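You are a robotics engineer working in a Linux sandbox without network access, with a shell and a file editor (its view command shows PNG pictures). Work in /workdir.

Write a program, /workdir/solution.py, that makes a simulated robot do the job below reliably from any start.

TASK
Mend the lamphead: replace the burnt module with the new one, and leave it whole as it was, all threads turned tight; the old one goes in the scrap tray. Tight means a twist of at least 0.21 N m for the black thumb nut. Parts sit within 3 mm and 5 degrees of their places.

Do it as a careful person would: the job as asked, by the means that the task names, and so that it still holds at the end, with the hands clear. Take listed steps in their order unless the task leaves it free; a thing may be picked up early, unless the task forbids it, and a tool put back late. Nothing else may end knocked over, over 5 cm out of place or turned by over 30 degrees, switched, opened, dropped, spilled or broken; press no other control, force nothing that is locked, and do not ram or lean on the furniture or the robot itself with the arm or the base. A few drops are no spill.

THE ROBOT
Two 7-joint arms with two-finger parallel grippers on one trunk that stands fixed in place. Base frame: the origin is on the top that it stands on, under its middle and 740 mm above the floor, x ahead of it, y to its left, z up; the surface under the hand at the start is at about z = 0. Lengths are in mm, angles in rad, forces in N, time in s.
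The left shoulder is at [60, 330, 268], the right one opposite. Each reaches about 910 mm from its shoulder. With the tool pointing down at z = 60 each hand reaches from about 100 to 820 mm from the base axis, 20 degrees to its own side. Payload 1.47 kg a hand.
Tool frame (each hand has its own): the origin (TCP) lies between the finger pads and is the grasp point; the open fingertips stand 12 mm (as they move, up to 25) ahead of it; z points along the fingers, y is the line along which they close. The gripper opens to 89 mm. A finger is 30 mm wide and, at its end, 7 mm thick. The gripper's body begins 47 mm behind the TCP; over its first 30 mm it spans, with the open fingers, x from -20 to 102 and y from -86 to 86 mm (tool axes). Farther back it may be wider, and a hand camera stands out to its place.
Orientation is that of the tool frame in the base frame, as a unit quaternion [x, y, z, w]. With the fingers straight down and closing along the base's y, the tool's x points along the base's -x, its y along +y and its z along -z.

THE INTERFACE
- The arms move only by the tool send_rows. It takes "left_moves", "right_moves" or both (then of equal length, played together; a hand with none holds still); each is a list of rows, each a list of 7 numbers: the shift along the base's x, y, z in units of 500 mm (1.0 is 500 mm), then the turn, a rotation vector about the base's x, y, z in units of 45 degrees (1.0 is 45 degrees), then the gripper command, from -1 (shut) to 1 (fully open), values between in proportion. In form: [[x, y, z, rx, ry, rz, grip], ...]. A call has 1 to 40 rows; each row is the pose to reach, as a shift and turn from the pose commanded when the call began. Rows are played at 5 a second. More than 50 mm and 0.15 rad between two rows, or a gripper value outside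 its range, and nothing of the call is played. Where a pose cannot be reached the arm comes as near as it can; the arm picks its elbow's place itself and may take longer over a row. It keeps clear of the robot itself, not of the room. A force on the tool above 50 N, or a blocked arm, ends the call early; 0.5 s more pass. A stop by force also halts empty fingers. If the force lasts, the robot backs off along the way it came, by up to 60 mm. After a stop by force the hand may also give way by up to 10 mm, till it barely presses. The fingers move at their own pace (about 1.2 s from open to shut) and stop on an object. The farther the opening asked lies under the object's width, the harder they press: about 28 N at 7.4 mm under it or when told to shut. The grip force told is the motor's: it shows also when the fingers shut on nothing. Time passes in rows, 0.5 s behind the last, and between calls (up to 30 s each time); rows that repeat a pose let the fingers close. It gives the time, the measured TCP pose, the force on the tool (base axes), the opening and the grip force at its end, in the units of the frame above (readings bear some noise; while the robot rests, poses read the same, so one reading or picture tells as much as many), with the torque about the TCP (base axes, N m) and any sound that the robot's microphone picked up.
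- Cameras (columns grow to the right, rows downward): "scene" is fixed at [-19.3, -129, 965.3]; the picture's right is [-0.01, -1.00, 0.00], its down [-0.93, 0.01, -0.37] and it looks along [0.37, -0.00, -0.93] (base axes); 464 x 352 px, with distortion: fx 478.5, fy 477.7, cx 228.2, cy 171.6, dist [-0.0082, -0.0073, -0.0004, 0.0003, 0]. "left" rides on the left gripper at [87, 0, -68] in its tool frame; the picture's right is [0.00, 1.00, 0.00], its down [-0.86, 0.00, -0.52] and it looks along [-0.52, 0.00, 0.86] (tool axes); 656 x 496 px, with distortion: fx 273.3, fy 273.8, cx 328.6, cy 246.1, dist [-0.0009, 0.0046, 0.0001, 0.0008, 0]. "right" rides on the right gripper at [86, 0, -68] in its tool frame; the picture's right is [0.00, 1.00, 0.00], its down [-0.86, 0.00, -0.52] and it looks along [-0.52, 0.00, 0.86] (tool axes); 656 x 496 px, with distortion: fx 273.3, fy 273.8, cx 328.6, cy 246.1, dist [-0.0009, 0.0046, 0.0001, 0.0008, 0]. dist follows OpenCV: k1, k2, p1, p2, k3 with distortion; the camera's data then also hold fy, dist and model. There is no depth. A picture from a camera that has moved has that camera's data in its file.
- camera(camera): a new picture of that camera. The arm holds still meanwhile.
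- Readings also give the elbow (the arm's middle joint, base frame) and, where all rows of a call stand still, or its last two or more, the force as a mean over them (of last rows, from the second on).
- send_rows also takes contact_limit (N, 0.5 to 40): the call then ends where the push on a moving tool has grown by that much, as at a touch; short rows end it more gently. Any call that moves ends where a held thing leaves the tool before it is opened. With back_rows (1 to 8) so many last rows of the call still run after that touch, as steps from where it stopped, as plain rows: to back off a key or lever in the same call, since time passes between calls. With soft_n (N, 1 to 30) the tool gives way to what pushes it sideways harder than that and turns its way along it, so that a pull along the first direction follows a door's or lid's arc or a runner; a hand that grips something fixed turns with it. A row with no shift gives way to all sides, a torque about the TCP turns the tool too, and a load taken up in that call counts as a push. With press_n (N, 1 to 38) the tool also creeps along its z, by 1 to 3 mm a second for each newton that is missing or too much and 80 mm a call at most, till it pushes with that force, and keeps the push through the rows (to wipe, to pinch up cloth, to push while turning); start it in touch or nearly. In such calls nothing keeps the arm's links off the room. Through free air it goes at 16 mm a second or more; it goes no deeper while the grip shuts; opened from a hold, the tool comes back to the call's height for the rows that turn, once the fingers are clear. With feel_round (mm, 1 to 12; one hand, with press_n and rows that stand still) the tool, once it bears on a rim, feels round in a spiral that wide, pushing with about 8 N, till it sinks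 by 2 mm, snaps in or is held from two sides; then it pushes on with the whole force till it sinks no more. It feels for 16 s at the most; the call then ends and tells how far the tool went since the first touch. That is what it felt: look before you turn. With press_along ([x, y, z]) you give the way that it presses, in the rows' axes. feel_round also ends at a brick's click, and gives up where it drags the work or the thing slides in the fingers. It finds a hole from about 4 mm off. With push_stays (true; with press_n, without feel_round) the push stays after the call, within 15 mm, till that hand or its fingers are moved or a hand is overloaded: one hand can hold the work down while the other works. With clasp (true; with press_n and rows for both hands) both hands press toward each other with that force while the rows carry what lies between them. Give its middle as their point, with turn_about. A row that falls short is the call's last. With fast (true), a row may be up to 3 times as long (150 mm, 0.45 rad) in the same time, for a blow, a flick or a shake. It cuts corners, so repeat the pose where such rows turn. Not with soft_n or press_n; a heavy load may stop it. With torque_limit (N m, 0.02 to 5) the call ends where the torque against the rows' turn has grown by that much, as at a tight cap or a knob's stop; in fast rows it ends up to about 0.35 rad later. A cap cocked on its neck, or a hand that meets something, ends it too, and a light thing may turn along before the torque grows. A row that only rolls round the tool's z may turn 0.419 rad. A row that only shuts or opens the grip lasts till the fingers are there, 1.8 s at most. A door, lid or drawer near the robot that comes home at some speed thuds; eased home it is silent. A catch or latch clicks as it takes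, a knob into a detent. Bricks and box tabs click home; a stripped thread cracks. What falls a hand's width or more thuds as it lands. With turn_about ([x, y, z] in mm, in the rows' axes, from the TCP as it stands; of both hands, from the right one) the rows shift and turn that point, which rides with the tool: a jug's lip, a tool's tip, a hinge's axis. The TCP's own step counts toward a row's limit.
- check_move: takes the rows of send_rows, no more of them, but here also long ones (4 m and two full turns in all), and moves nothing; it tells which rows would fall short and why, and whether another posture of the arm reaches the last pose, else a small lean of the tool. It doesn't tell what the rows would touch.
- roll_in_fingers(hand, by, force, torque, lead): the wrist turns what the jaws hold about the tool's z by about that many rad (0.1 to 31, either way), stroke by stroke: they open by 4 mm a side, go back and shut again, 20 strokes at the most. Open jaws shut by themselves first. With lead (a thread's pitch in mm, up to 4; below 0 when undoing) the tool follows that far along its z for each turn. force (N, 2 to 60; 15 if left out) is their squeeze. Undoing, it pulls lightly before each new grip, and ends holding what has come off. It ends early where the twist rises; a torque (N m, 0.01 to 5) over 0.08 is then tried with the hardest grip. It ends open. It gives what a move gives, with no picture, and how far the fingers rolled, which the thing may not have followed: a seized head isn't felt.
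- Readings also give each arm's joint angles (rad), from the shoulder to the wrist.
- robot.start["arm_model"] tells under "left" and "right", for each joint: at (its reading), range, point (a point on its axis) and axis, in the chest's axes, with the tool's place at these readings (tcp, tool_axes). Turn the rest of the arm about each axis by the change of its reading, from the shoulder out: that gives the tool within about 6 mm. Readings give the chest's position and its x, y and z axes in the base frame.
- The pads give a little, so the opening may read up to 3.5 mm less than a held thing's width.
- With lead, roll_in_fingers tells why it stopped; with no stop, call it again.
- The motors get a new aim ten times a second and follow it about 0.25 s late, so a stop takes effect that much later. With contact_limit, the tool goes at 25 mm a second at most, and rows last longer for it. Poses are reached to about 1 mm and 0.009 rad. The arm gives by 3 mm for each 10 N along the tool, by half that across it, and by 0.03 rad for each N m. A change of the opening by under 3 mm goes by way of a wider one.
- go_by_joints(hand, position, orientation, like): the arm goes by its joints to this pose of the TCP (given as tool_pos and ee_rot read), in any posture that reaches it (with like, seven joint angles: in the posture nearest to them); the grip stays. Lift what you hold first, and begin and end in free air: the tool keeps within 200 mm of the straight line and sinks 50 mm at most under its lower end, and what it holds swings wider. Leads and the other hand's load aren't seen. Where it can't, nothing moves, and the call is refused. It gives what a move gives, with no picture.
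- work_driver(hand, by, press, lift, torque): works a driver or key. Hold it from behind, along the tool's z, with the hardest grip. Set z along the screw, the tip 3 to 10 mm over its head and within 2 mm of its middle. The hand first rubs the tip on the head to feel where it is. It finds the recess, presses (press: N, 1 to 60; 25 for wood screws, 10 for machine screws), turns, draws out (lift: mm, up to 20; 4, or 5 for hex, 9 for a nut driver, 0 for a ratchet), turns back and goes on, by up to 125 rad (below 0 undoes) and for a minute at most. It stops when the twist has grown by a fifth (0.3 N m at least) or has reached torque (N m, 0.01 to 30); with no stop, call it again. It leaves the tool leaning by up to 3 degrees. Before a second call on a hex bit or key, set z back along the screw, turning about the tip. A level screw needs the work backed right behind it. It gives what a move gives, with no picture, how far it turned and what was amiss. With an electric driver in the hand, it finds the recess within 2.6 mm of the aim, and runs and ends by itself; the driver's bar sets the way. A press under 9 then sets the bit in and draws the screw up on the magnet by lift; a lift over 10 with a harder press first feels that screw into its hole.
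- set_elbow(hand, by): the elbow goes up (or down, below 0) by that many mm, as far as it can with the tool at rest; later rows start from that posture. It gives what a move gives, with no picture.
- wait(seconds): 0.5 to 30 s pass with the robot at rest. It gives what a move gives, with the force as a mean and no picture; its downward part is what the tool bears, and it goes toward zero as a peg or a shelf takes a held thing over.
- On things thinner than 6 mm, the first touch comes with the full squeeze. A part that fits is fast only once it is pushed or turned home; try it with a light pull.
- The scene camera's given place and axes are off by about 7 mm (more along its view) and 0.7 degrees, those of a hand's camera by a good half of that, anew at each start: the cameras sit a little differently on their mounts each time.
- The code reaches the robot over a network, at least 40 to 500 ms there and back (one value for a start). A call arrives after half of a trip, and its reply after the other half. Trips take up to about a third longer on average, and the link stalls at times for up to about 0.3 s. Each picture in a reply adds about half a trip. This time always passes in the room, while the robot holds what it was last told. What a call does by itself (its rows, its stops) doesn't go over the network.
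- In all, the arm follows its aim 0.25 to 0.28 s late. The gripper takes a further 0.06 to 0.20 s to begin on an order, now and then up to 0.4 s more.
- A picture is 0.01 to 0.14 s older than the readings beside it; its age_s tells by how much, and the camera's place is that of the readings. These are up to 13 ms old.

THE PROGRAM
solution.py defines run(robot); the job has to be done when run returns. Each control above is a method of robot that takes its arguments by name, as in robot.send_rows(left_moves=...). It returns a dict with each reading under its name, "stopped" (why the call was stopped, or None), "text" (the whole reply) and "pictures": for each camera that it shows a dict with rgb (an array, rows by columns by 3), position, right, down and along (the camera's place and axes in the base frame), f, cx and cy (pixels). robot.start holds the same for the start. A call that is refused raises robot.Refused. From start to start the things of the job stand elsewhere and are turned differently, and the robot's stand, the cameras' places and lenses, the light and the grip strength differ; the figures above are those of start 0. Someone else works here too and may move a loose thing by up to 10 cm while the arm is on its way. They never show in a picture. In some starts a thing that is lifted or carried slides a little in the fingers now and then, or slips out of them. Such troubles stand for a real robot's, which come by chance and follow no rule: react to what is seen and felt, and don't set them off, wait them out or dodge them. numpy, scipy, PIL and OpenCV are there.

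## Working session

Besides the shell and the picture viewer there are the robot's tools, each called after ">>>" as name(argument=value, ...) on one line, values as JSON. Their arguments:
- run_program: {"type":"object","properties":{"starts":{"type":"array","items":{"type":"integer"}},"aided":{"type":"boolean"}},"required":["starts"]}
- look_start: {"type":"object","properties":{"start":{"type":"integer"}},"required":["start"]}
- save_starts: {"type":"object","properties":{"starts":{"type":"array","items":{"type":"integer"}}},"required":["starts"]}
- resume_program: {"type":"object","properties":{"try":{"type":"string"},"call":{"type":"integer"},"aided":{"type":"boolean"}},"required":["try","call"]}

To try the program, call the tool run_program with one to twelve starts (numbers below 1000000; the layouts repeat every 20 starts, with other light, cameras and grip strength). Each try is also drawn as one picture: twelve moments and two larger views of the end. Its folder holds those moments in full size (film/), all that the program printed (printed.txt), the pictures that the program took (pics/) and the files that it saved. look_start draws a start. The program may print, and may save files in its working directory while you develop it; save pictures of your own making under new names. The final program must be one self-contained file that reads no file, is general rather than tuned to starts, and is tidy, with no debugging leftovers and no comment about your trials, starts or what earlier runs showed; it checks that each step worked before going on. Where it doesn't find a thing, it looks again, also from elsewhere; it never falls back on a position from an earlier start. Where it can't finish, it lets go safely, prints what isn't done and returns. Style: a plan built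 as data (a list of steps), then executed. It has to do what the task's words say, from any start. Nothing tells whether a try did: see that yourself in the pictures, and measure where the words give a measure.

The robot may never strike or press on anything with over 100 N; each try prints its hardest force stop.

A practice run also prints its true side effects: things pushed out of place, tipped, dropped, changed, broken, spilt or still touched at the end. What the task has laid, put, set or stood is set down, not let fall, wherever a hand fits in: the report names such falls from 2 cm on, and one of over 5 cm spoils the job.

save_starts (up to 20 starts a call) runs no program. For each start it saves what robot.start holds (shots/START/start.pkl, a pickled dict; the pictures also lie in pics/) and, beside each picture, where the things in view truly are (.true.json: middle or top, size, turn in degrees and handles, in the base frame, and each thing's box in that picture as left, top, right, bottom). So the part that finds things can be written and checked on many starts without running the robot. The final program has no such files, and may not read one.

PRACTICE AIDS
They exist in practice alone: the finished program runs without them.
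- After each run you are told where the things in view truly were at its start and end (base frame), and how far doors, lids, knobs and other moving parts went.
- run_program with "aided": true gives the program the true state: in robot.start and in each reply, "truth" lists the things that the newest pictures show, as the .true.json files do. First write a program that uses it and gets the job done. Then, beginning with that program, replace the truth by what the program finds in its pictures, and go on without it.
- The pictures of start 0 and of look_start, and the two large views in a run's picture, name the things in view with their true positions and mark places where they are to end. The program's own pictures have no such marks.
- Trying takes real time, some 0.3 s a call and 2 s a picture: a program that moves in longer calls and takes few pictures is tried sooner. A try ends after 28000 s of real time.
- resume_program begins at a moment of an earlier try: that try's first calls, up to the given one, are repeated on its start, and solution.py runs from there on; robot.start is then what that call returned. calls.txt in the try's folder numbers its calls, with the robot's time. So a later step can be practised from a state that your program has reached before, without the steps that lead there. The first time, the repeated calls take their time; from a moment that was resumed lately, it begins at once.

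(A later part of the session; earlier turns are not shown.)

```bash
cd /workdir && cat src/e_job.py
```

```text
# ---------------------------------------------------------------- the job

class Job:
    def __init__(self, robot):
        self.arms = [Arm(robot, "left"), Arm(robot, "right")]
        self.main, self.helper = self.arms
        self.bench = Bench()
        self.things = self.bench.things

    # ---- getting about

    def approach(self, arm, goals, hover=0.0):
        """Go to the height `hover` over the first of the goals that is in reach; gives that goal."""
        for goal in goals:
            self.make_way_for(arm)
            for bow in (0, 70, 150):
                route = self.bench.route(arm, raised(goal, hover), bow)
                if route and arm.can_follow(route + [goal] * bool(hover)):
                    arm.go(*route)
                    return goal
        return None

    def reach(self, arm, goals, what, hover=0.0):
        goal = self.approach(arm, goals, hover)
        if goal is None:
            raise Trouble(f"the {arm.name} hand finds no way to {what}")
        return goal

    def park(self, arm):
        if norm(gap(arm.pose, arm.parking)[:3]) > 20:
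            route = self.bench.route(arm, arm.parking, 0)
            if route is None or not arm.can_follow(route):
                arm.go(raised(arm.pose, max(0, 300 - arm.pose[2, 3])))
                route = self.bench.route(arm, arm.parking, 100)
            if route is None:
                raise Trouble(f"the {arm.name} hand finds no way aside")
            arm.go(*route, step=45)

    def make_way_for(self, arm):
        self.park(self.helper if arm is self.main else self.main)

    def handy(self, arm, poses):
        """Those of the hand's poses that its wrist allows, the handiest first."""
        poses = [pose for pose in poses if abs(arm.winding(pose)) < 2.75 and apart(pose, arm.shoulder) < 780]
        return sorted(poses, key=lambda pose: abs(arm.winding(pose)) + 0.3 * abs(arm.turn_to(pose)))

    # ---- looking

    def look_at(self, arm, pose, height, aside=0.0):
        """A picture of a place from about this height; aside turns the hand from its handiest heading."""
        radius = np.clip(apart(pose, arm.shoulder), 270, 590)
        stand = arm.shoulder @ frame(yaw=arm.bearing(pose)) @ frame(radius, 0, height)
        stand[0, 3] = max(stand[0, 3], 190)
        first = np.clip(arm.winding(arm.pose), -1.4, 1.4) + aside
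        windings = [wrap(first + more, 4.6) for more in (0, -0.8, 0.8, -1.6, 1.6)]
        self.reach(arm, (arm.wound(stand, w) @ frame(x=25) for w in windings), "a view")
        return arm.look()

    def sight(self, thing, view, reach, floor=0.0):
        """Whether the view shows the thing near its last place; if so, its pose is renewed."""
        shape, skip = thing.shape, [thing] + [self.things["scrap tray"]] * (floor == TRAY_FLOOR)
        pose, score = search([view], shape, upright(thing.pose, floor), reach, self.bench.screen(skip))
        if score < 0.45:
            return False
        if shape is not TRAY:
            pose, support = refine_level([view], shape, pose)
            if support < 0.45:
                return False
        thing.pose = pose
        return True

    def find(self, thing, arm=None):
        """Look for a loose thing: at its last place, then from higher up and from other sides."""
        arm = arm or self.main
        for height, reach, aside in ((150, 130, 0), (190, 200, 1.5), (250, 280, 1.5), (300, 450, 1.5), (300, 450, 1.5)):
            if self.sight(thing, self.look_at(arm, thing.pose, height, aside), reach):
                thing.place = "table"
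                return
        raise Trouble(f"the {thing.name} is nowhere to be seen")

    def check_hold(self, arm):
        """Measure how the load sits in the hand; gives how far it has slid, in mm at its ends."""
        shape, view = arm.load.shape, arm.look()
        spread = (4, 0.7, 3, 0.004, 0.1, 0.01) if shape.length > 100 else (4, 0.7, 0.05, 1e-5, 1e-5, 0.02 * bool(shape.symmetry) + 1e-5)
        lean = gap(np.eye(4), frame(yaw=-yaw_of(arm.hold)) @ arm.hold)[3:]
        square = frame(*arm.hold[:3, 3], 0) @ twist([0, 0, 0, *carry(frame(yaw=yaw_of(arm.hold)), lean)])
        pose, support = refine([view], shape, view.hand @ square, spread, reach=16)
        if support < 0.45:
            return np.inf
        change = gap(square, inv(view.hand) @ pose)
        arm.hold = inv(view.hand) @ pose @ inv(square) @ arm.hold
        return norm(change[:3]) + norm(change[3:]) * shape.length / 2

    # ---- picking up and setting down

    def grasps(self, arm, thing, leans, shifts=(0,)):
        """Poses of the open hand round a loose thing that touch nothing else."""
        shape = thing.shape
        for shift in shifts:
            for lean in leans:
                low = 15 * np.sin(abs(lean)) * 0.8 - (shape.grip - fingertip(shape.width)) * (lean != 0) * 0.3
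                tips = twist([0, 0, shape.grip - fingertip(shape.width) + low, 0, lean, 0]) @ frame(z=fingertip(shape.width))
                hands = [thing.pose @ frame(x=shift, yaw=turn) @ tips for turn in shape.turns()]
                hands = [hand for hand in self.handy(arm, hands) if self.bench.is_clear(hand, shape.width + 22, [thing])]
                yield from hands[:3]

    def take(self, thing, arm, leans=(0,), shifts=(0,)):
        """Pick a loose thing up; False where this hand cannot get at it."""
        for _ in range(5):
            arm.spread(thing.shape.width + 22)
            grasp = self.approach(arm, self.grasps(arm, thing, leans, shifts), HOVER)
            if grasp is None:
                return False
            expected = thing.pose
            if not self.sight(thing, arm.look(), 110):
                self.find(thing, arm)
            elif apart(expected, thing.pose) < 8 and abs(yaw_of(inv(expected) @ thing.pose)) < 0.15:
                grasp = thing.pose @ inv(expected) @ grasp
                arm.settle(raised(grasp, 22), 0.7)
                if arm.feel_to(grasp, 4):
                    raise Trouble(f"the fingers met something beside the {thing.name}")
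                arm.close_on(thing)
                self.check_hold(arm)
                arm.lift(12)
                return True
        raise Trouble(f"the {thing.name} does not keep its place")

    def hand_over(self, thing, taker):
        """Move a thing that the taker cannot grasp squarely to a place where it can."""
        giver = self.helper if taker is self.main else self.main
        leans = (0.25, -0.25, 0.45, -0.45)
        shifts = (0, 45, -45) if thing.shape.length > 100 else (0,)
        for arm, manner in ((giver, (0,)), (taker, (0, *leans)), (giver, (0, *leans))):
            if self.take(thing, arm, manner, shifts):
                return self.lay_aside(arm, taker)
        raise Trouble(f"neither hand can get at the {thing.name}")

    def fetch(self, thing, arm):
        """Get a loose thing squarely into this hand."""
        if thing.place == "lost":
            self.find(thing)
        if thing.place == "table" and not self.take(thing, arm):
            self.find(thing)
            self.hand_over(thing, arm)
            if not self.take(thing, arm):
                raise Trouble(f"the {arm.name} hand cannot get at the {thing.name}")

    def set_down(self, arm, hand, place):
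        """Lower the load by touch to where it should rest, and let go of it there."""
        arm.settle(raised(hand, arm.pose[2, 3] - hand[2, 3]), 1.5)
        arm.feel_to(raised(hand, -6), 3)
        if arm.pose[2, 3] > hand[2, 3] + 7:
            self.bench.block(hand, arm.load.shape)
            raise Trouble(f"the {arm.load.name} met something on the way down")
        thing = arm.load
        arm.release(place)
        thing.pose = upright(thing.pose, TRAY_FLOOR if place == "tray" else 0)
        arm.go(raised(arm.pose, HOVER + 10))

    def lay_aside(self, arm, taker):
        thing = arm.load
        spots = (spot @ inv(arm.hold) for spot in self.bench.spots(arm, taker))
        spot = self.reach(arm, spots, f"a free place for the {thing.name}", hover=20) @ arm.hold
        if thing.shape.length > 100:
            self.check_hold(arm)
        self.set_down(arm, spot @ inv(arm.hold), "table")
        if not self.sight(thing, arm.look(), 60):
            self.find(thing, arm)

    # ---- at the lamphead

    def lower_over(self, thing, hands):
        """Bring the open fingers round a part that sits in the lamphead."""
        arm = self.main
        arm.spread(thing.shape.width + 16)
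        grasp = self.reach(arm, hands, f"the {thing.name}", hover=20)
        arm.settle(raised(grasp, 20), 0.5)
        if arm.feel_to(grasp, 5):
            raise Trouble(f"the fingers met something beside the {thing.name}")

    def across_lamp(self, poses):
        """Of a part's poses, those at which the fingers close across the lamphead."""
        return [pose for pose in poses if abs(np.sin(yaw_of(pose) - yaw_of(self.bench.lamp))) < 0.5]

    def lift_off(self, thing):
        arm = self.main
        hands = [thing.pose @ frame(z=thing.shape.grip, yaw=turn) for turn in thing.shape.turns()]
        self.lower_over(thing, self.handy(arm, self.across_lamp(hands)))
        arm.close_on(thing)
        arm.lift(STUD_TOP + 8 - thing.pose[2, 3] if thing.shape.length > 100 else 22)

    def at_stud(self, nut):
        """Poses of the hand round a nut that sits on its stud."""
        grasp = self.bench.seat(nut) @ frame(z=NUT.grip)
        return [self.main.wound(grasp, winding) for winding in (0, 0.7, -0.7, 1.4, -1.4)]

    def unscrew(self, nut):
        arm = self.main
        self.lower_over(nut, [raised(hand, nut.pose[2, 3] - nut.seat[1]) for hand in self.at_stud(nut)])
        for _ in range(7):
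            _, stopped = arm.roll(-31, torque=0.6)
            nut.pose = raised(self.bench.seat(nut), max(0, min(arm.pose[2, 3] - NUT.grip - nut.seat[1], 7)))
            if stopped and abs(arm.opening - NUT.width) < 3:
                nut.pose = arm.pose @ frame(z=-NUT.grip)
                arm.take_up(nut)
                arm.lift(16)
                return self.unwind(arm)
            if stopped:
                break
        raise Trouble(f"the {nut.name} does not come off ({stopped or 'it turns on and on'})")

    def unwind(self, arm):
        """Turn the wrist back after rolling and bring the elbow up again."""
        self.approach(arm, [arm.wound(arm.pose, 0)])
        arm.raise_elbow()

    def bring_over_seat(self, thing, seats, entry):
        """Carry the load to just over the height `entry` at its seat; gives the pose that it is to have."""
        arm = self.main
        hands = [upright(seat, entry) @ inv(arm.hold) for seat in seats]
        seat = self.reach(arm, hands, f"the seat of the {thing.name}", hover=12) @ arm.hold
        if self.check_hold(arm) > (14 if thing.shape.length > 100 else 1.2):
            raise Trouble(f"the {thing.name} has slid in the fingers")
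        return upright(seat, thing.seat[1])

    def underside(self):
        return (self.main.pose @ self.main.hold)[2, 3]

    # ---- the steps of the plan

    def survey(self):
        """Look the table over from both sides and find the things on it."""
        bench, views = self.bench, []
        for arm in self.arms:
            arm.go(upright(arm.pose, arm.parking[2, 3]))
        for arm in self.arms:
            self.park(arm)
        for arm in self.arms:
            own = [arm.look()] if apart(arm.pose, arm.parking) < 20 else []
            for x, y, yaw in ((350, 330, -PI / 2), (350, 100, PI), (300, 50, PI / 2)):
                x += np.random.default_rng(len(views) + int(arm.reply["time_s"])).uniform(-20, 20)
                if self.approach(arm, [frame(x, y * arm.side, arm.parking[2, 3], yaw * arm.side)]) is not None:
                    own.append(arm.look())
            arm.camera.learn_table(own)
            views += own
        bare = np.any([(value > 0.5) & seen for value, seen in (overhead(view, "table", GROUND) for view in views)], 0)
        bench.bare = ~ndimage.binary_opening(~bare)
        leaflet, score = find_leaflet(GROUND, bench.bare)
        bench.leaflet = leaflet if score > 0.7 else None
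        for name, z in (("hood", self.things["hood"].seat[1]), ("scrap tray", 0), ("new module", 0)):
            thing = self.things[name]
            pose, score = search(views, thing.shape, frame(350, 0, z, -PI / 2), 620, bench.screen([thing]) if not z else None)
            if score < 0.35:
                raise Trouble(f"the {name} is nowhere to be seen")
            thing.pose = pose
            if z:
                bench.set_lamp(pose)
        module = self.things["new module"].pose
        self.main, self.helper = sorted(self.arms, key=lambda arm: apart(arm.shoulder, bench.lamp) + 0.1 * apart(arm.shoulder, module))

    def measure_lamp(self):
        """Find the lamphead's exact pose, and the camera's error with it, from views all round the hood."""
        arm, hood = self.main, self.things["hood"]
        arm.spread(89)
        views = []
        for heights, turn, order in (((200, 200), PI / 4, 1), ((112, 150), PI / 2, -1)):
            hands = [self.bench.lamp @ frame(z=heights[i % 2], yaw=i * turn) for i in range(round(2 * PI / turn))]
            for hand in sorted(self.handy(arm, hands), key=lambda hand: order * arm.winding(hand)):
                if self.approach(arm, [hand]) is not None:
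                    views.append(arm.look())
            if len(views) < 4:
                raise Trouble("too few views of the lamphead are in reach")
            pose, support = refine_level(views, HOOD, hood.pose, reach=16, calibrate=True)
            if support < 0.6:
                raise Trouble("the hood's outline does not fit the pictures")
            self.bench.set_lamp(pose)
        arm.camera.doubt = 0.01

    def remove(self, name):
        """Take a nut or a plate off the lamphead and lay it on the table."""
        thing = self.things[name]
        if thing.place == "lamp":
            self.unscrew(thing) if thing.shape is NUT else self.lift_off(thing)
        if thing.place == "hand":
            self.lay_aside(self.main, self.main)
        if thing.place == "lost":
            self.find(thing)

    def nest_brightness(self):
        """How white the tops of the three modules are."""
        arm, lamp = self.main, self.bench.lamp
        arm.spread(70)
        self.reach(arm, self.handy(arm, [lamp @ frame(z=150, yaw=yaw) @ frame(x=45) for yaw in np.arange(4) * PI / 2]), "a view of the modules")
        view = arm.look()
        rim = np.array([(x, y, NEST_FLOOR + MODULE.height) for x in (-13, 0, 13) for y in (-13, 0, 13) if x or y])
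        return [np.median(view.sample(view.measure("white"), carry(lamp @ frame(x), rim))) for x in NESTS]

    def spot_burnt(self):
        whiteness = self.nest_brightness()
        darkest, second = np.sort(whiteness)[:2]
        if darkest > 0.2 or second < 0.5:
            raise Trouble("the modules do not show which one is burnt")
        burnt = self.things["burnt module"]
        burnt.seat = self.things["new module"].seat = (NESTS[int(np.argmin(whiteness))], NEST_FLOOR)
        burnt.pose = self.bench.seat(burnt)

    def scrap(self, name):
        """Take the burnt module out and set it down in the scrap tray."""
        thing, tray = self.things[name], self.things["scrap tray"]
        if thing.place == "lamp":
            self.lift_off(thing)
        for arm in (self.main, self.helper):
            if thing.place == "tray":
                return
            if self.main.load and arm is self.helper:
                self.lay_aside(self.main, arm)
            self.fetch(thing, arm)
            for _ in range(4):
                floors = [tray.pose @ frame(z=TRAY_FLOOR, yaw=turn) @ inv(arm.hold) for turn in np.arange(8) * PI / 4]
                hand = self.approach(arm, self.handy(arm, floors)[:3], hover=75)
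                if hand is None:
                    break
                expected = tray.pose
                if not self.sight(tray, arm.look(), 110):
                    self.find(tray, arm)
                elif apart(expected, tray.pose) < 8:
                    self.set_down(arm, hand, "tray")
                    return self.check_scrapped(thing, arm)
        raise Trouble("neither hand can get at the scrap tray")

    def check_scrapped(self, thing, arm):
        tray = self.things["scrap tray"]
        view = self.look_at(arm, thing.pose, 140)
        if not self.sight(tray, view, 110):
            self.find(tray, arm)
            view = arm.look()
        thing.pose = upright(tray.pose, TRAY_FLOOR)
        if not self.sight(thing, view, 50, TRAY_FLOOR) or TRAY.depth(*(inv(tray.pose) @ thing.pose)[:2, 3]) > -12:
            thing.place = "lost"
            raise Trouble(f"the {thing.name} is not to be seen in the tray")

    def nest(self, name):
        """Set the new module into the empty nest."""
        arm, thing = self.main, self.things[name]
        if thing.place == "lamp":
            self.lift_off(thing)
            self.lay_aside(arm, arm)
        self.fetch(thing, arm)
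        hands = [self.bench.seat(thing) @ frame(yaw=turn) @ inv(arm.hold) for turn in MODULE.turns()]
        seats = [hand @ arm.hold for hand in self.handy(arm, self.across_lamp(hands))]
        seat = self.bring_over_seat(thing, seats, NEST_FLOOR + MODULE.height)
        hand = seat @ inv(arm.hold)
        arm.settle(raised(hand, MODULE.height + 4))
        arm.feel_to(raised(hand, -3), 4, step=2.5)
        if NEST_FLOOR + 1.5 < self.underside() < NEST_FLOOR + 7:
            arm.move(arm.pose, press_n=8, feel_round=3)
        if self.underside() > NEST_FLOOR + 2.5:
            raise Trouble(f"the {name} does not go down into its nest")
        arm.release("lamp")
        thing.pose = seat
        arm.lift(35)
        thing.pose, support = refine_level([arm.look()], MODULE, seat)
        if support < 0.45 or apart(thing.pose, seat) > 1.8 or abs(yaw_of(inv(seat) @ thing.pose)) > 0.06:
            raise Trouble(f"the {name} does not sit squarely in its nest")

    def stack(self, name):
        """Thread a plate onto the two studs and lower it to its seat, the way round it was."""
        arm, thing = self.main, self.things[name]
        self.fetch(thing, arm)
        seats = [self.bench.seat(thing) @ frame(yaw=turn) for turn in thing.shape.turns()]
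        seat = self.bring_over_seat(thing, [s for s in seats if self.handy(arm, [s @ inv(arm.hold)])], STUD_TOP)
        for along, across in ((0, 0), (0, 0), (1.2, 0), (-1.2, 0), (0, 1.2), (0, -1.2)):
            hand = seat @ frame(along, across) @ inv(arm.hold)
            arm.settle(raised(hand, STUD_TOP + 4 - thing.seat[1]))
            arm.feel_to(raised(hand, STUD_TOP - 8 - thing.seat[1]), 9, step=2)
            height = STUD_TOP + 1
            while thing.seat[1] + 0.8 < self.underside() < height - 2.5:
                height = self.underside()
                arm.feel_to(raised(arm.pose, thing.seat[1] - 3 - height), 9)
            if self.underside() < thing.seat[1] + 2.2:
                arm.release("lamp")
                thing.pose = seat
                return arm.lift(18)
            arm.lift(STUD_TOP + 14 - self.underside())
            if self.check_hold(arm) > 14:
                break
        raise Trouble(f"the {name} does not go onto the studs")

    def start_nut(self, nut):
        """Set a nut onto the beginning of its stud's thread."""
        arm = self.main
        self.fetch(nut, arm)
        seat = self.bring_over_seat(nut, [hand @ arm.hold for hand in self.at_stud(nut)], STUD_TOP)
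        over = upright(self.bench.seat(nut), STUD_TOP + 3) @ frame(yaw=yaw_of(seat) - yaw_of(self.bench.lamp))
        for along, across in ((0, 0), (0.9, 0), (-0.9, 0), (0, 0.9), (0, -0.9), (1.8, 0), (-1.8, 0)):
            hand = over @ frame(along, across) @ inv(arm.hold)
            arm.settle(hand, 0.3)
            arm.feel_to(raised(hand, -13), 5, step=1.5)
            if self.underside() < STUD_TOP - 4.5:
                nut.place, nut.pose, arm.load = "lamp", upright(over, self.underside()), None
                return
            arm.lift(hand[2, 3] - arm.pose[2, 3])
        raise Trouble(f"the {nut.name} does not go onto its stud")

    def screw_on(self, name):
        """Put a nut on its stud and turn it down until it is tight on the hood."""
        arm, nut = self.main, self.things[name]
        if nut.place == "lamp":
            self.unscrew(nut)
            self.lay_aside(arm, arm)
        self.start_nut(nut)
        left, stopped = (nut.pose[2, 3] - nut.seat[1] + 2.2) / THREAD_PITCH * 2 * PI, ""
        for _ in range(7):
            rolled, stopped = arm.roll(float(np.clip(left, 1, 31)), TIGHT)
            left -= rolled
            if stopped or left < 0.5:
                break
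        down = abs(arm.pose[2, 3] - NUT.grip - nut.seat[1]) < 2.2
        if "torque" not in stopped or not down:
            raise Trouble(f"the {name} did not come tight on the hood ({stopped or 'the twist never rose'})")
        nut.pose = self.bench.seat(nut)
        arm.lift(25)
        self.unwind(arm)

    def check_tight(self, name):
        """Try a nut once more: it must bear the full twist without turning on."""
        arm, nut = self.main, self.things[name]
        self.lower_over(nut, self.at_stud(nut))
        for _ in range(3):
            rolled, stopped = arm.roll(1.5, TIGHT)
            if "torque" in stopped and rolled < 0.25:
                arm.lift(25)
                return self.unwind(arm)
        raise Trouble(f"the {name} does not bear the twist")

    def inspect(self):
        """See that the hood sits in its place and that the burnt module still lies in the tray."""
        hood, tray = self.things["hood"], self.things["scrap tray"]
        self.main.spread(89)
        views = [self.look_at(self.main, hood.pose, 190, aside) for aside in (0, 1.5)]
        pose, support = refine(views, HOOD, self.bench.seat(hood), (3, 3, 3, 0.03, 0.03, 0.05))
        miss = gap(self.bench.seat(hood), pose)
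        if support < 0.6 or norm(miss[:3]) > 2.5 or norm(miss[3:]) > 0.04:
            raise Trouble("the hood does not sit in its place")

    def clear_hands(self):
        for arm in self.arms:
            self.park(arm)

    # ---- after trouble

    def recover(self):
        """Get the hands free of the work, and empty, so that the step can begin anew."""
        for arm in self.arms:
            if not arm.load and arm.opening < 5:
                arm.set_fingers(40)
            if arm.pose[2, 3] < 150:
                on_lamp = arm.load and self.bench.heights(arm.pose[None, :3, 3], 20)[0] > 50
                arm.lift(max(20, STUD_TOP + 10 - (arm.pose @ arm.hold)[2, 3]) if on_lamp else 25)
            if arm.load:
                self.lay_aside(arm, self.main)

    def let_go(self):
        """Put down whatever is held where it is, and move the hands off."""
        for arm in self.arms:
            if arm.load:
                arm.feel_to(raised(arm.pose, -(arm.pose @ arm.hold)[2, 3] - 5), 3)
                arm.release("lost")
        self.clear_hands()


PLAN = [
    ("find the things on the table", Job.survey),
    ("measure the lamphead", Job.measure_lamp),
    ("unscrew the first nut", Job.remove, "first nut"),
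    ("unscrew the second nut", Job.remove, "second nut"),
    ("take the hood off", Job.remove, "hood"),
    ("take the lens plate off", Job.remove, "lens plate"),
    ("take the reflector off", Job.remove, "reflector"),
    ("tell which module is burnt", Job.spot_burnt),
    ("put the burnt module in the scrap tray", Job.scrap, "burnt module"),
    ("set the new module in", Job.nest, "new module"),
    ("put the reflector back", Job.stack, "reflector"),
    ("put the lens plate back", Job.stack, "lens plate"),
    ("put the hood back", Job.stack, "hood"),
    ("screw the first nut on", Job.screw_on, "first nut"),
    ("screw the second nut on", Job.screw_on, "second nut"),
    ("check that the first nut is tight", Job.check_tight, "first nut"),
    ("check that the second nut is tight", Job.check_tight, "second nut"),
    ("look the lamphead over", Job.inspect),
    ("move the hands clear", Job.clear_hands),
]
ATTEMPTS = 6


def attempt(robot, what, action, *arguments):
    """Whether an action went through; says what was amiss if not."""
    try:
        action(*arguments)
    except (Trouble, robot.Refused) as trouble:
        print(f"{what}: {trouble}")
        return False
    return True


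def run(robot):
    job = Job(robot)
    for number, (what, step, *arguments) in enumerate(PLAN):
        for _ in range(ATTEMPTS):
            if attempt(robot, what, step, job, *arguments):
                break
            any(attempt(robot, "free the hands", job.recover) for _ in range(3))
        else:
            attempt(robot, "let go", job.let_go)
            print("Not done: " + "; ".join(what for what, *_ in PLAN[number:]))
            return
    print("Done: the lamphead is mended, both nuts are tight and the burnt module is in the scrap tray.")
```

```bash
cd /workdir && cat dev/debug.py dev/vt.py
```

```text
# ================================================================ development logging
import pickle as _pk, time as _tm, sys as _sys, traceback as _tb
_LOG = open("log.txt", "w")
_STATE = {"n": 0, "job": None, "t": 0}
def _log(*a):
    print(f"[{_STATE['t']:.0f}]", *a, file=_LOG); _LOG.flush()
def _p(pose):
    if pose is None: return "None"
    lean = np.degrees(gap(np.eye(4), frame(yaw=-yaw_of(pose)) @ pose)[3:5])
    return f"({pose[0,3]:.1f},{pose[1,3]:.1f},{pose[2,3]:.1f} y{np.degrees(yaw_of(pose)):.1f} l{lean[0]:.1f},{lean[1]:.1f})"
def _fmt(x):
    if isinstance(x, np.ndarray) and x.shape == (4, 4): return _p(x)
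    if isinstance(x, (Thing, Arm)): return x.name
    if isinstance(x, Shape): return x.tone
    if isinstance(x, View): return f"view{x.n}"
    if isinstance(x, (float, np.floating)): return f"{x:.2f}"
    if isinstance(x, (tuple, list)) and len(x) < 4: return "[" + " ".join(map(_fmt, x)) + "]"
    if isinstance(x, (str, int, bool, np.bool_)) or x is None: return str(x)[:200]
    return "."
def _trace(owner, name):
    f = owner[name] if isinstance(owner, dict) else getattr(owner, name)
    def g(*a, **k):
        r = f(*a, **k)
        extra = ""
        if a and isinstance(a[0], Arm):
            m = a[0]; _STATE["t"] = m.reply["time_s"]
            extra = f" @{_p(m.pose)} op{m.opening} F{m.read('ft_force').tolist()} j{m.read('joint angles').round(1).tolist()}" + (f" STOP {m.reply['stopped'][:140]}" if m.reply["stopped"] else "")
            if name == "move": a = (a[0], a[-1])
        if name == "check_hold": extra = " hold" + _p(a[1].hold)
        _log(name, *[_fmt(x) for x in a], "->", _fmt(r), extra)
        return r
    if isinstance(owner, dict): owner[name] = g
    else: setattr(owner, name, g)
for _n in ("move", "roll", "set_fingers", "raise_elbow"): _trace(Arm, _n)
for _n in ("check_hold", "sight", "nest_brightness"): _trace(Job, _n)
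for _n in ("search", "refine", "find_leaflet"): _trace(globals(), _n)
def _look(self):
    o = self.robot.camera(camera=self.name)
    v = View(self.camera, o["pictures"][self.name], self.opening)
    _STATE["n"] += 1; v.n = _STATE["n"]
    pic = dict(o["pictures"][self.name]); pic["rgb"] = cv2.imencode(".png", pic["rgb"])[1]
    _pk.dump({"picture": pic, "opening": self.opening, "camera": vars(self.camera), "truth": o.get("truth"), "hold": self.hold if self.load else None,
              "load": self.load and self.load.name}, open(f"v{v.n:03d}.pkl", "wb"))
    near = [f"{t['name']}{t['centre']}y{t['yaw']}t{t['tilt']}" for t in o.get("truth") or [] if "centre" in t and np.hypot(*(np.array(t["centre"][:2]) - v.hand[:2, 3])) < 130 and t["centre"][2] not in (51,)]
    _log("look", self.name, v.n, _p(v.hand), *near)
    return v
Arm.look = _look
def _can(self, poses):
    try: t = self.robot.check_move(**self.rows(self.pose, poses))["text"]
    except self.robot.Refused as e: t = "fall short REFUSED " + str(e)
    if "fall short" in t: _log("  no way", self.name, _p(poses[-1]), len(poses), t[:170])
    return "fall short" not in t
Arm.can_follow = _can
def attempt(robot, what, action, *arguments):
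    _log("=====", what)
    try:
        action(*arguments)
    except (Trouble, robot.Refused) as trouble:
        print(f"[{_STATE['t']:.0f}] {what}: {str(trouble)[:200]}"); _log("!!!!!", what, trouble)
        return False
    if what == "measure the lamphead":
        j = arguments[0]; print(j.main.name, "lamp", _p(j.bench.lamp)); _log("camera", gap(np.eye(4), j.main.camera.error).round(4), _p(j.bench.lamp))
    return True
import sys,pickle,time
exec(open('/workdir/src/a_geometry.py').read()+open('/workdir/src/b_vision.py').read())
def handpose(r,n):
    p=frame(*r[n+'_tool_pos']);p[:3,:3]=Rotation.from_quat(r[n+'_ee_rot']).as_matrix()*[-1,1,-1];return p
def cams(s):
    d=pickle.load(open(f'/workdir/shots/{s}/start.pkl','rb'))
    return {n:Camera(inv(handpose(d,n))@camera_pose(d['pictures'][n])) for n in ('left','right')}
def mk(o,C):
    if isinstance(o,str): o=pickle.load(open(o,'rb'))
    n=list(o['pictures'])[0];v=View(C[n],o['pictures'][n],o.get('reading',{n+'_opening':89})[n+'_opening']);v.o=o;v.n=n;return v
def survey(s,run='013'):
    C=cams(s);V=[mk(o,C) for o in pickle.load(open(f'/workdir/runs/{run}_start{s}/survey.pkl','rb')) if o['cam']!='scene']
    for n in C: C[n].learn_table([v for v in V if v.n==n])
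    return C,V
def tr(views,name,low=None):
    T=[t for v in views for t in v.o['truth'] if t['name']==name and (low is None or (t['centre'][2]<20)==low)]
    return [frame(*t['centre'][:2],t['foot_top_z'][0],np.radians(t['yaw'])) for t in T]
def err(p,t,sym=PI):
    g=gap(t,p);return f"{g[0]:.2f} {g[1]:.2f} {g[2]:.2f} yaw {np.degrees(wrap(yaw_of(p)-yaw_of(t),sym or 1e-9)):.2f}"
def draw(v,shape=None,pose=None,mask=True):
    im=v.rgb.astype(np.uint8)[:,:,::-1].copy()
    if mask: im[cv2.morphologyEx(v.clear,cv2.MORPH_GRADIENT,np.ones((2,2)))>0]=(0,255,255)
    if shape is not None:
        P,f,a,c=edges(v,shape,pose,3)
        for q in v.project(carry(pose,shape.outline()[0])): cv2.circle(im,tuple(int(k) for k in q.round()),0,(0,0,255))
        for q in f: cv2.circle(im,tuple(int(k) for k in q.round()),1,(0,255,0))
    return im
def mont(ims,cols,sc=1,out='/workdir/dev/m.png'):
    ims=[cv2.resize(i,None,fx=sc,fy=sc,interpolation=cv2.INTER_AREA) for i in ims]
    while len(ims)%cols: ims.append(ims[0]*0)
    cv2.imwrite(out,np.vstack([np.hstack(ims[i:i+cols]) for i in range(0,len(ims),cols)]))
```

>>> run_program(starts=[0,2,9], aided=true)

```text
start 0: the program ran to its end; ended at 1185 s after 367 calls; force stops 0; side effects: none; picture: runs/014_start0/film.png
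truly, at the start (base frame, mm): module middle [300.0, -156.0, 51.0], turned -90.0 degrees; module middle [300.0, -200.0, 51.0], turned -90.0 degrees; module middle [430.0, -311.0, 6.0], turned -161.0 degrees; reflector block middle [300.0, -200.0, 64.0], turned -90.0 degrees; lens plate middle [300.0, -200.0, 77.0], turned -90.0 degrees; lamp hood middle [300.0, -200.0, 84.0], turned -90.0 degrees; black thumb nut middle [300.0, -120.0, 99.0], turned -90.0 degrees; black thumb nut middle [300.0, -280.0, 99.0], turned -90.0 degrees; burnt module middle [300.0, -244.0, 51.0], turned -90.0 degrees; scrap top [420.0, 70.0, 4.0], turned -90.0 degrees; scrap tray middle [420.0, 70.0, 15.0], turned -90.0 degrees; lamphead leaflet middle [616.0, -259.0, 133.0], turned -93.0 degrees
truly, at the end (base frame, mm): module middle [300.0, -156.0, 51.0], turned -90.0 degrees; module middle [300.0, -200.0, 51.0], turned -90.0 degrees; module middle [300.0, -244.0, 51.0], turned -90.0 degrees; reflector block middle [301.0, -199.0, 64.0], turned -90.0 degrees; lens plate middle [301.0, -199.0, 77.0], turned -90.0 degrees; lamp hood middle [300.0, -200.0, 84.0], turned -90.0 degrees; black thumb nut middle [300.0, -120.0, 99.0], turned -132.0 degrees; black thumb nut middle [300.0, -280.0, 99.0], turned 57.0 degrees; burnt module middle [419.0, 67.0, 10.0], turned -135.0 degrees; scrap top [420.0, 70.0, 4.0], turned -90.0 degrees; strap clamp middle [379.0, 745.0, 5.0], turned 0.0 degrees; brass thumb nut middle [280.0, 790.0, 9.0], turned -90.0 degrees; strap clamp middle [379.0, 800.0, 5.0], turned 0.0 degrees
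right lamp (300.0,-200.2,0.0 y-89.9 l0.0,0.0)
[938] screw the second nut on: the second nut has slid in the fingers
Done: the lamphead is mended, both nuts are tight and the burnt module is in the scrap tray.

start 2: the program ran to its end; ended at 676 s after 230 calls; force stops 0; side effects: none; picture: runs/014_start2/film.png
truly, at the start (base frame, mm): module middle [250.0, 144.0, 51.0], turned -90.0 degrees; module middle [250.0, 100.0, 51.0], turned -90.0 degrees; module middle [352.0, -165.0, 6.0], turned 109.0 degrees; reflector block middle [250.0, 100.0, 64.0], turned -90.0 degrees; lens plate middle [250.0, 100.0, 77.0], turned -90.0 degrees; lamp hood middle [250.0, 100.0, 84.0], turned -90.0 degrees; black thumb nut middle [250.0, 180.0, 99.0], turned -90.0 degrees; black thumb nut middle [250.0, 20.0, 99.0], turned -90.0 degrees; burnt module middle [250.0, 56.0, 51.0], turned -90.0 degrees; scrap top [366.0, 32.0, 4.0], turned -112.0 degrees; lamphead leaflet middle [570.0, 45.0, 133.0], turned -94.0 degrees; scrap tray middle [366.0, 32.0, 15.0], turned -112.0 degrees
truly, at the end (base frame, mm): module middle [250.0, 144.0, 51.0], turned -90.0 degrees; module middle [250.0, 100.0, 51.0], turned -90.0 degrees; module middle [352.0, -165.0, 6.0], turned 109.0 degrees; reflector block middle [250.0, 100.0, 64.0], turned -90.0 degrees; lens plate middle [250.0, 100.0, 77.0], turned -90.0 degrees; lamp hood middle [250.0, 100.0, 85.0], turned -90.0 degrees; black thumb nut middle [379.0, 259.0, 9.0], turned 135.0 degrees; black thumb nut middle [360.0, 180.0, 9.0], turned 117.0 degrees; burnt module middle [250.0, 56.0, 51.0], turned -90.0 degrees; scrap top [366.0, 32.0, 4.0], turned -112.0 degrees
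left lamp (250.3,100.8,0.0 y-88.9 l0.0,0.0)
[529] take the hood off: the hood slipped out of the fingers
[556] take the hood off: the hood is nowhere to be seen
[583] take the hood off: the hood is nowhere to be seen
[610] take the hood off: the hood is nowhere to be seen
[637] take the hood off: the hood is nowhere to be seen
[664] take the hood off: the hood is nowhere to be seen
Not done: take the hood off; take the lens plate off; take the reflector off; tell which module is burnt; put the burnt module in the scrap tray; set the new module in; put the reflector back; put the lens plate back; put the hood back; screw the first nut on; screw the second nut on; check that the first nut is tight; check that the second nut is tight; look the lamphead over; move the hands clear

start 9: the program ran to its end; ended at 1662 s after 488 calls; force stops 0; side effects: none; picture: runs/014_start9/film.png
truly, at the start (base frame, mm): module middle [300.0, -156.0, 51.0], turned -90.0 degrees; module middle [300.0, -200.0, 51.0], turned -90.0 degrees; module middle [149.0, -214.0, 6.0], turned -124.0 degrees; reflector block middle [300.0, -200.0, 64.0], turned -90.0 degrees; lens plate middle [300.0, -200.0, 77.0], turned -90.0 degrees; lamp hood middle [300.0, -200.0, 84.0], turned -90.0 degrees; black thumb nut middle [300.0, -120.0, 99.0], turned -90.0 degrees; black thumb nut middle [300.0, -280.0, 99.0], turned -90.0 degrees; burnt module middle [300.0, -244.0, 51.0], turned -90.0 degrees; scrap top [420.0, 70.0, 4.0], turned -90.0 degrees; lamphead leaflet middle [556.0, -304.0, 133.0], turned -86.0 degrees; scrap tray middle [420.0, 70.0, 15.0], turned -90.0 degrees
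truly, at the end (base frame, mm): module middle [300.0, -156.0, 51.0], turned -90.0 degrees; module middle [300.0, -200.0, 51.0], turned -90.0 degrees; reflector block middle [300.0, -200.0, 64.0], turned -90.0 degrees; lens plate middle [301.0, -199.0, 77.0], turned -90.0 degrees; lamp hood middle [300.0, -199.0, 85.0], turned -90.0 degrees; black thumb nut middle [301.0, -480.0, 9.0], turned 164.0 degrees; black thumb nut middle [280.0, 19.0, 9.0], turned 136.0 degrees; burnt module middle [423.0, 72.0, 10.0], turned -133.0 degrees; scrap top [420.0, 70.0, 4.0], turned -90.0 degrees; strap clamp middle [379.0, 745.0, 5.0], turned 0.0 degrees; brass thumb nut middle [280.0, 790.0, 9.0], turned -90.0 degrees; strap clamp middle [379.0, 800.0, 5.0], turned 0.0 degrees
right lamp (300.3,-199.9,0.0 y-90.7 l0.0,0.0)
[769] set the new module in: the new module has slid in the fingers
[801] set the new module in: the new module has slid in the fingers
[832] set the new module in: the new module has slid in the fingers
[1219] screw the first nut on: the first nut did not come tight on the hood (the twist at the wrist rose to the torque asked for)
[1443] screw the first nut on: the first nut met something on the way down
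[1457] free the hands: the first nut met something on the way down
[1468] free the hands: the first nut met something on the way down
[1478] free the hands: the first nut met something on the way down
[1481] screw the first nut on: the first nut has slid in the fingers
[1492] free the hands: the first nut met something on the way down
[1506] free the hands: the first nut met something on the way down
[1522] free the hands: the first nut met something on the way down
[1529] screw the first nut on: the first nut has slid in the fingers
[1541] free the hands: the first nut met something on the way down
[1562] free the hands: the first nut met something on the way down
[1572] free the hands: the first nut met something on the way down
[1577] screw the first nut on: the first nut has slid in the fingers
[1592] free the hands: the first nut met something on the way down
[1600] free the hands: the first nut met something on the way down
[1608] free the hands: the first nut met something on the way down
[1616] screw the first nut on: the first nut has slid in the fingers
[1634] free the hands: the first nut met something on the way down
[1643] free the hands: the first nut met something on the way down
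[1653] free the hands: the first nut met something on the way down
Not done: screw the first nut on; screw the second nut on; check that the first nut is tight; check that the second nut is tight; look the lamphead over; move the hands clear
```

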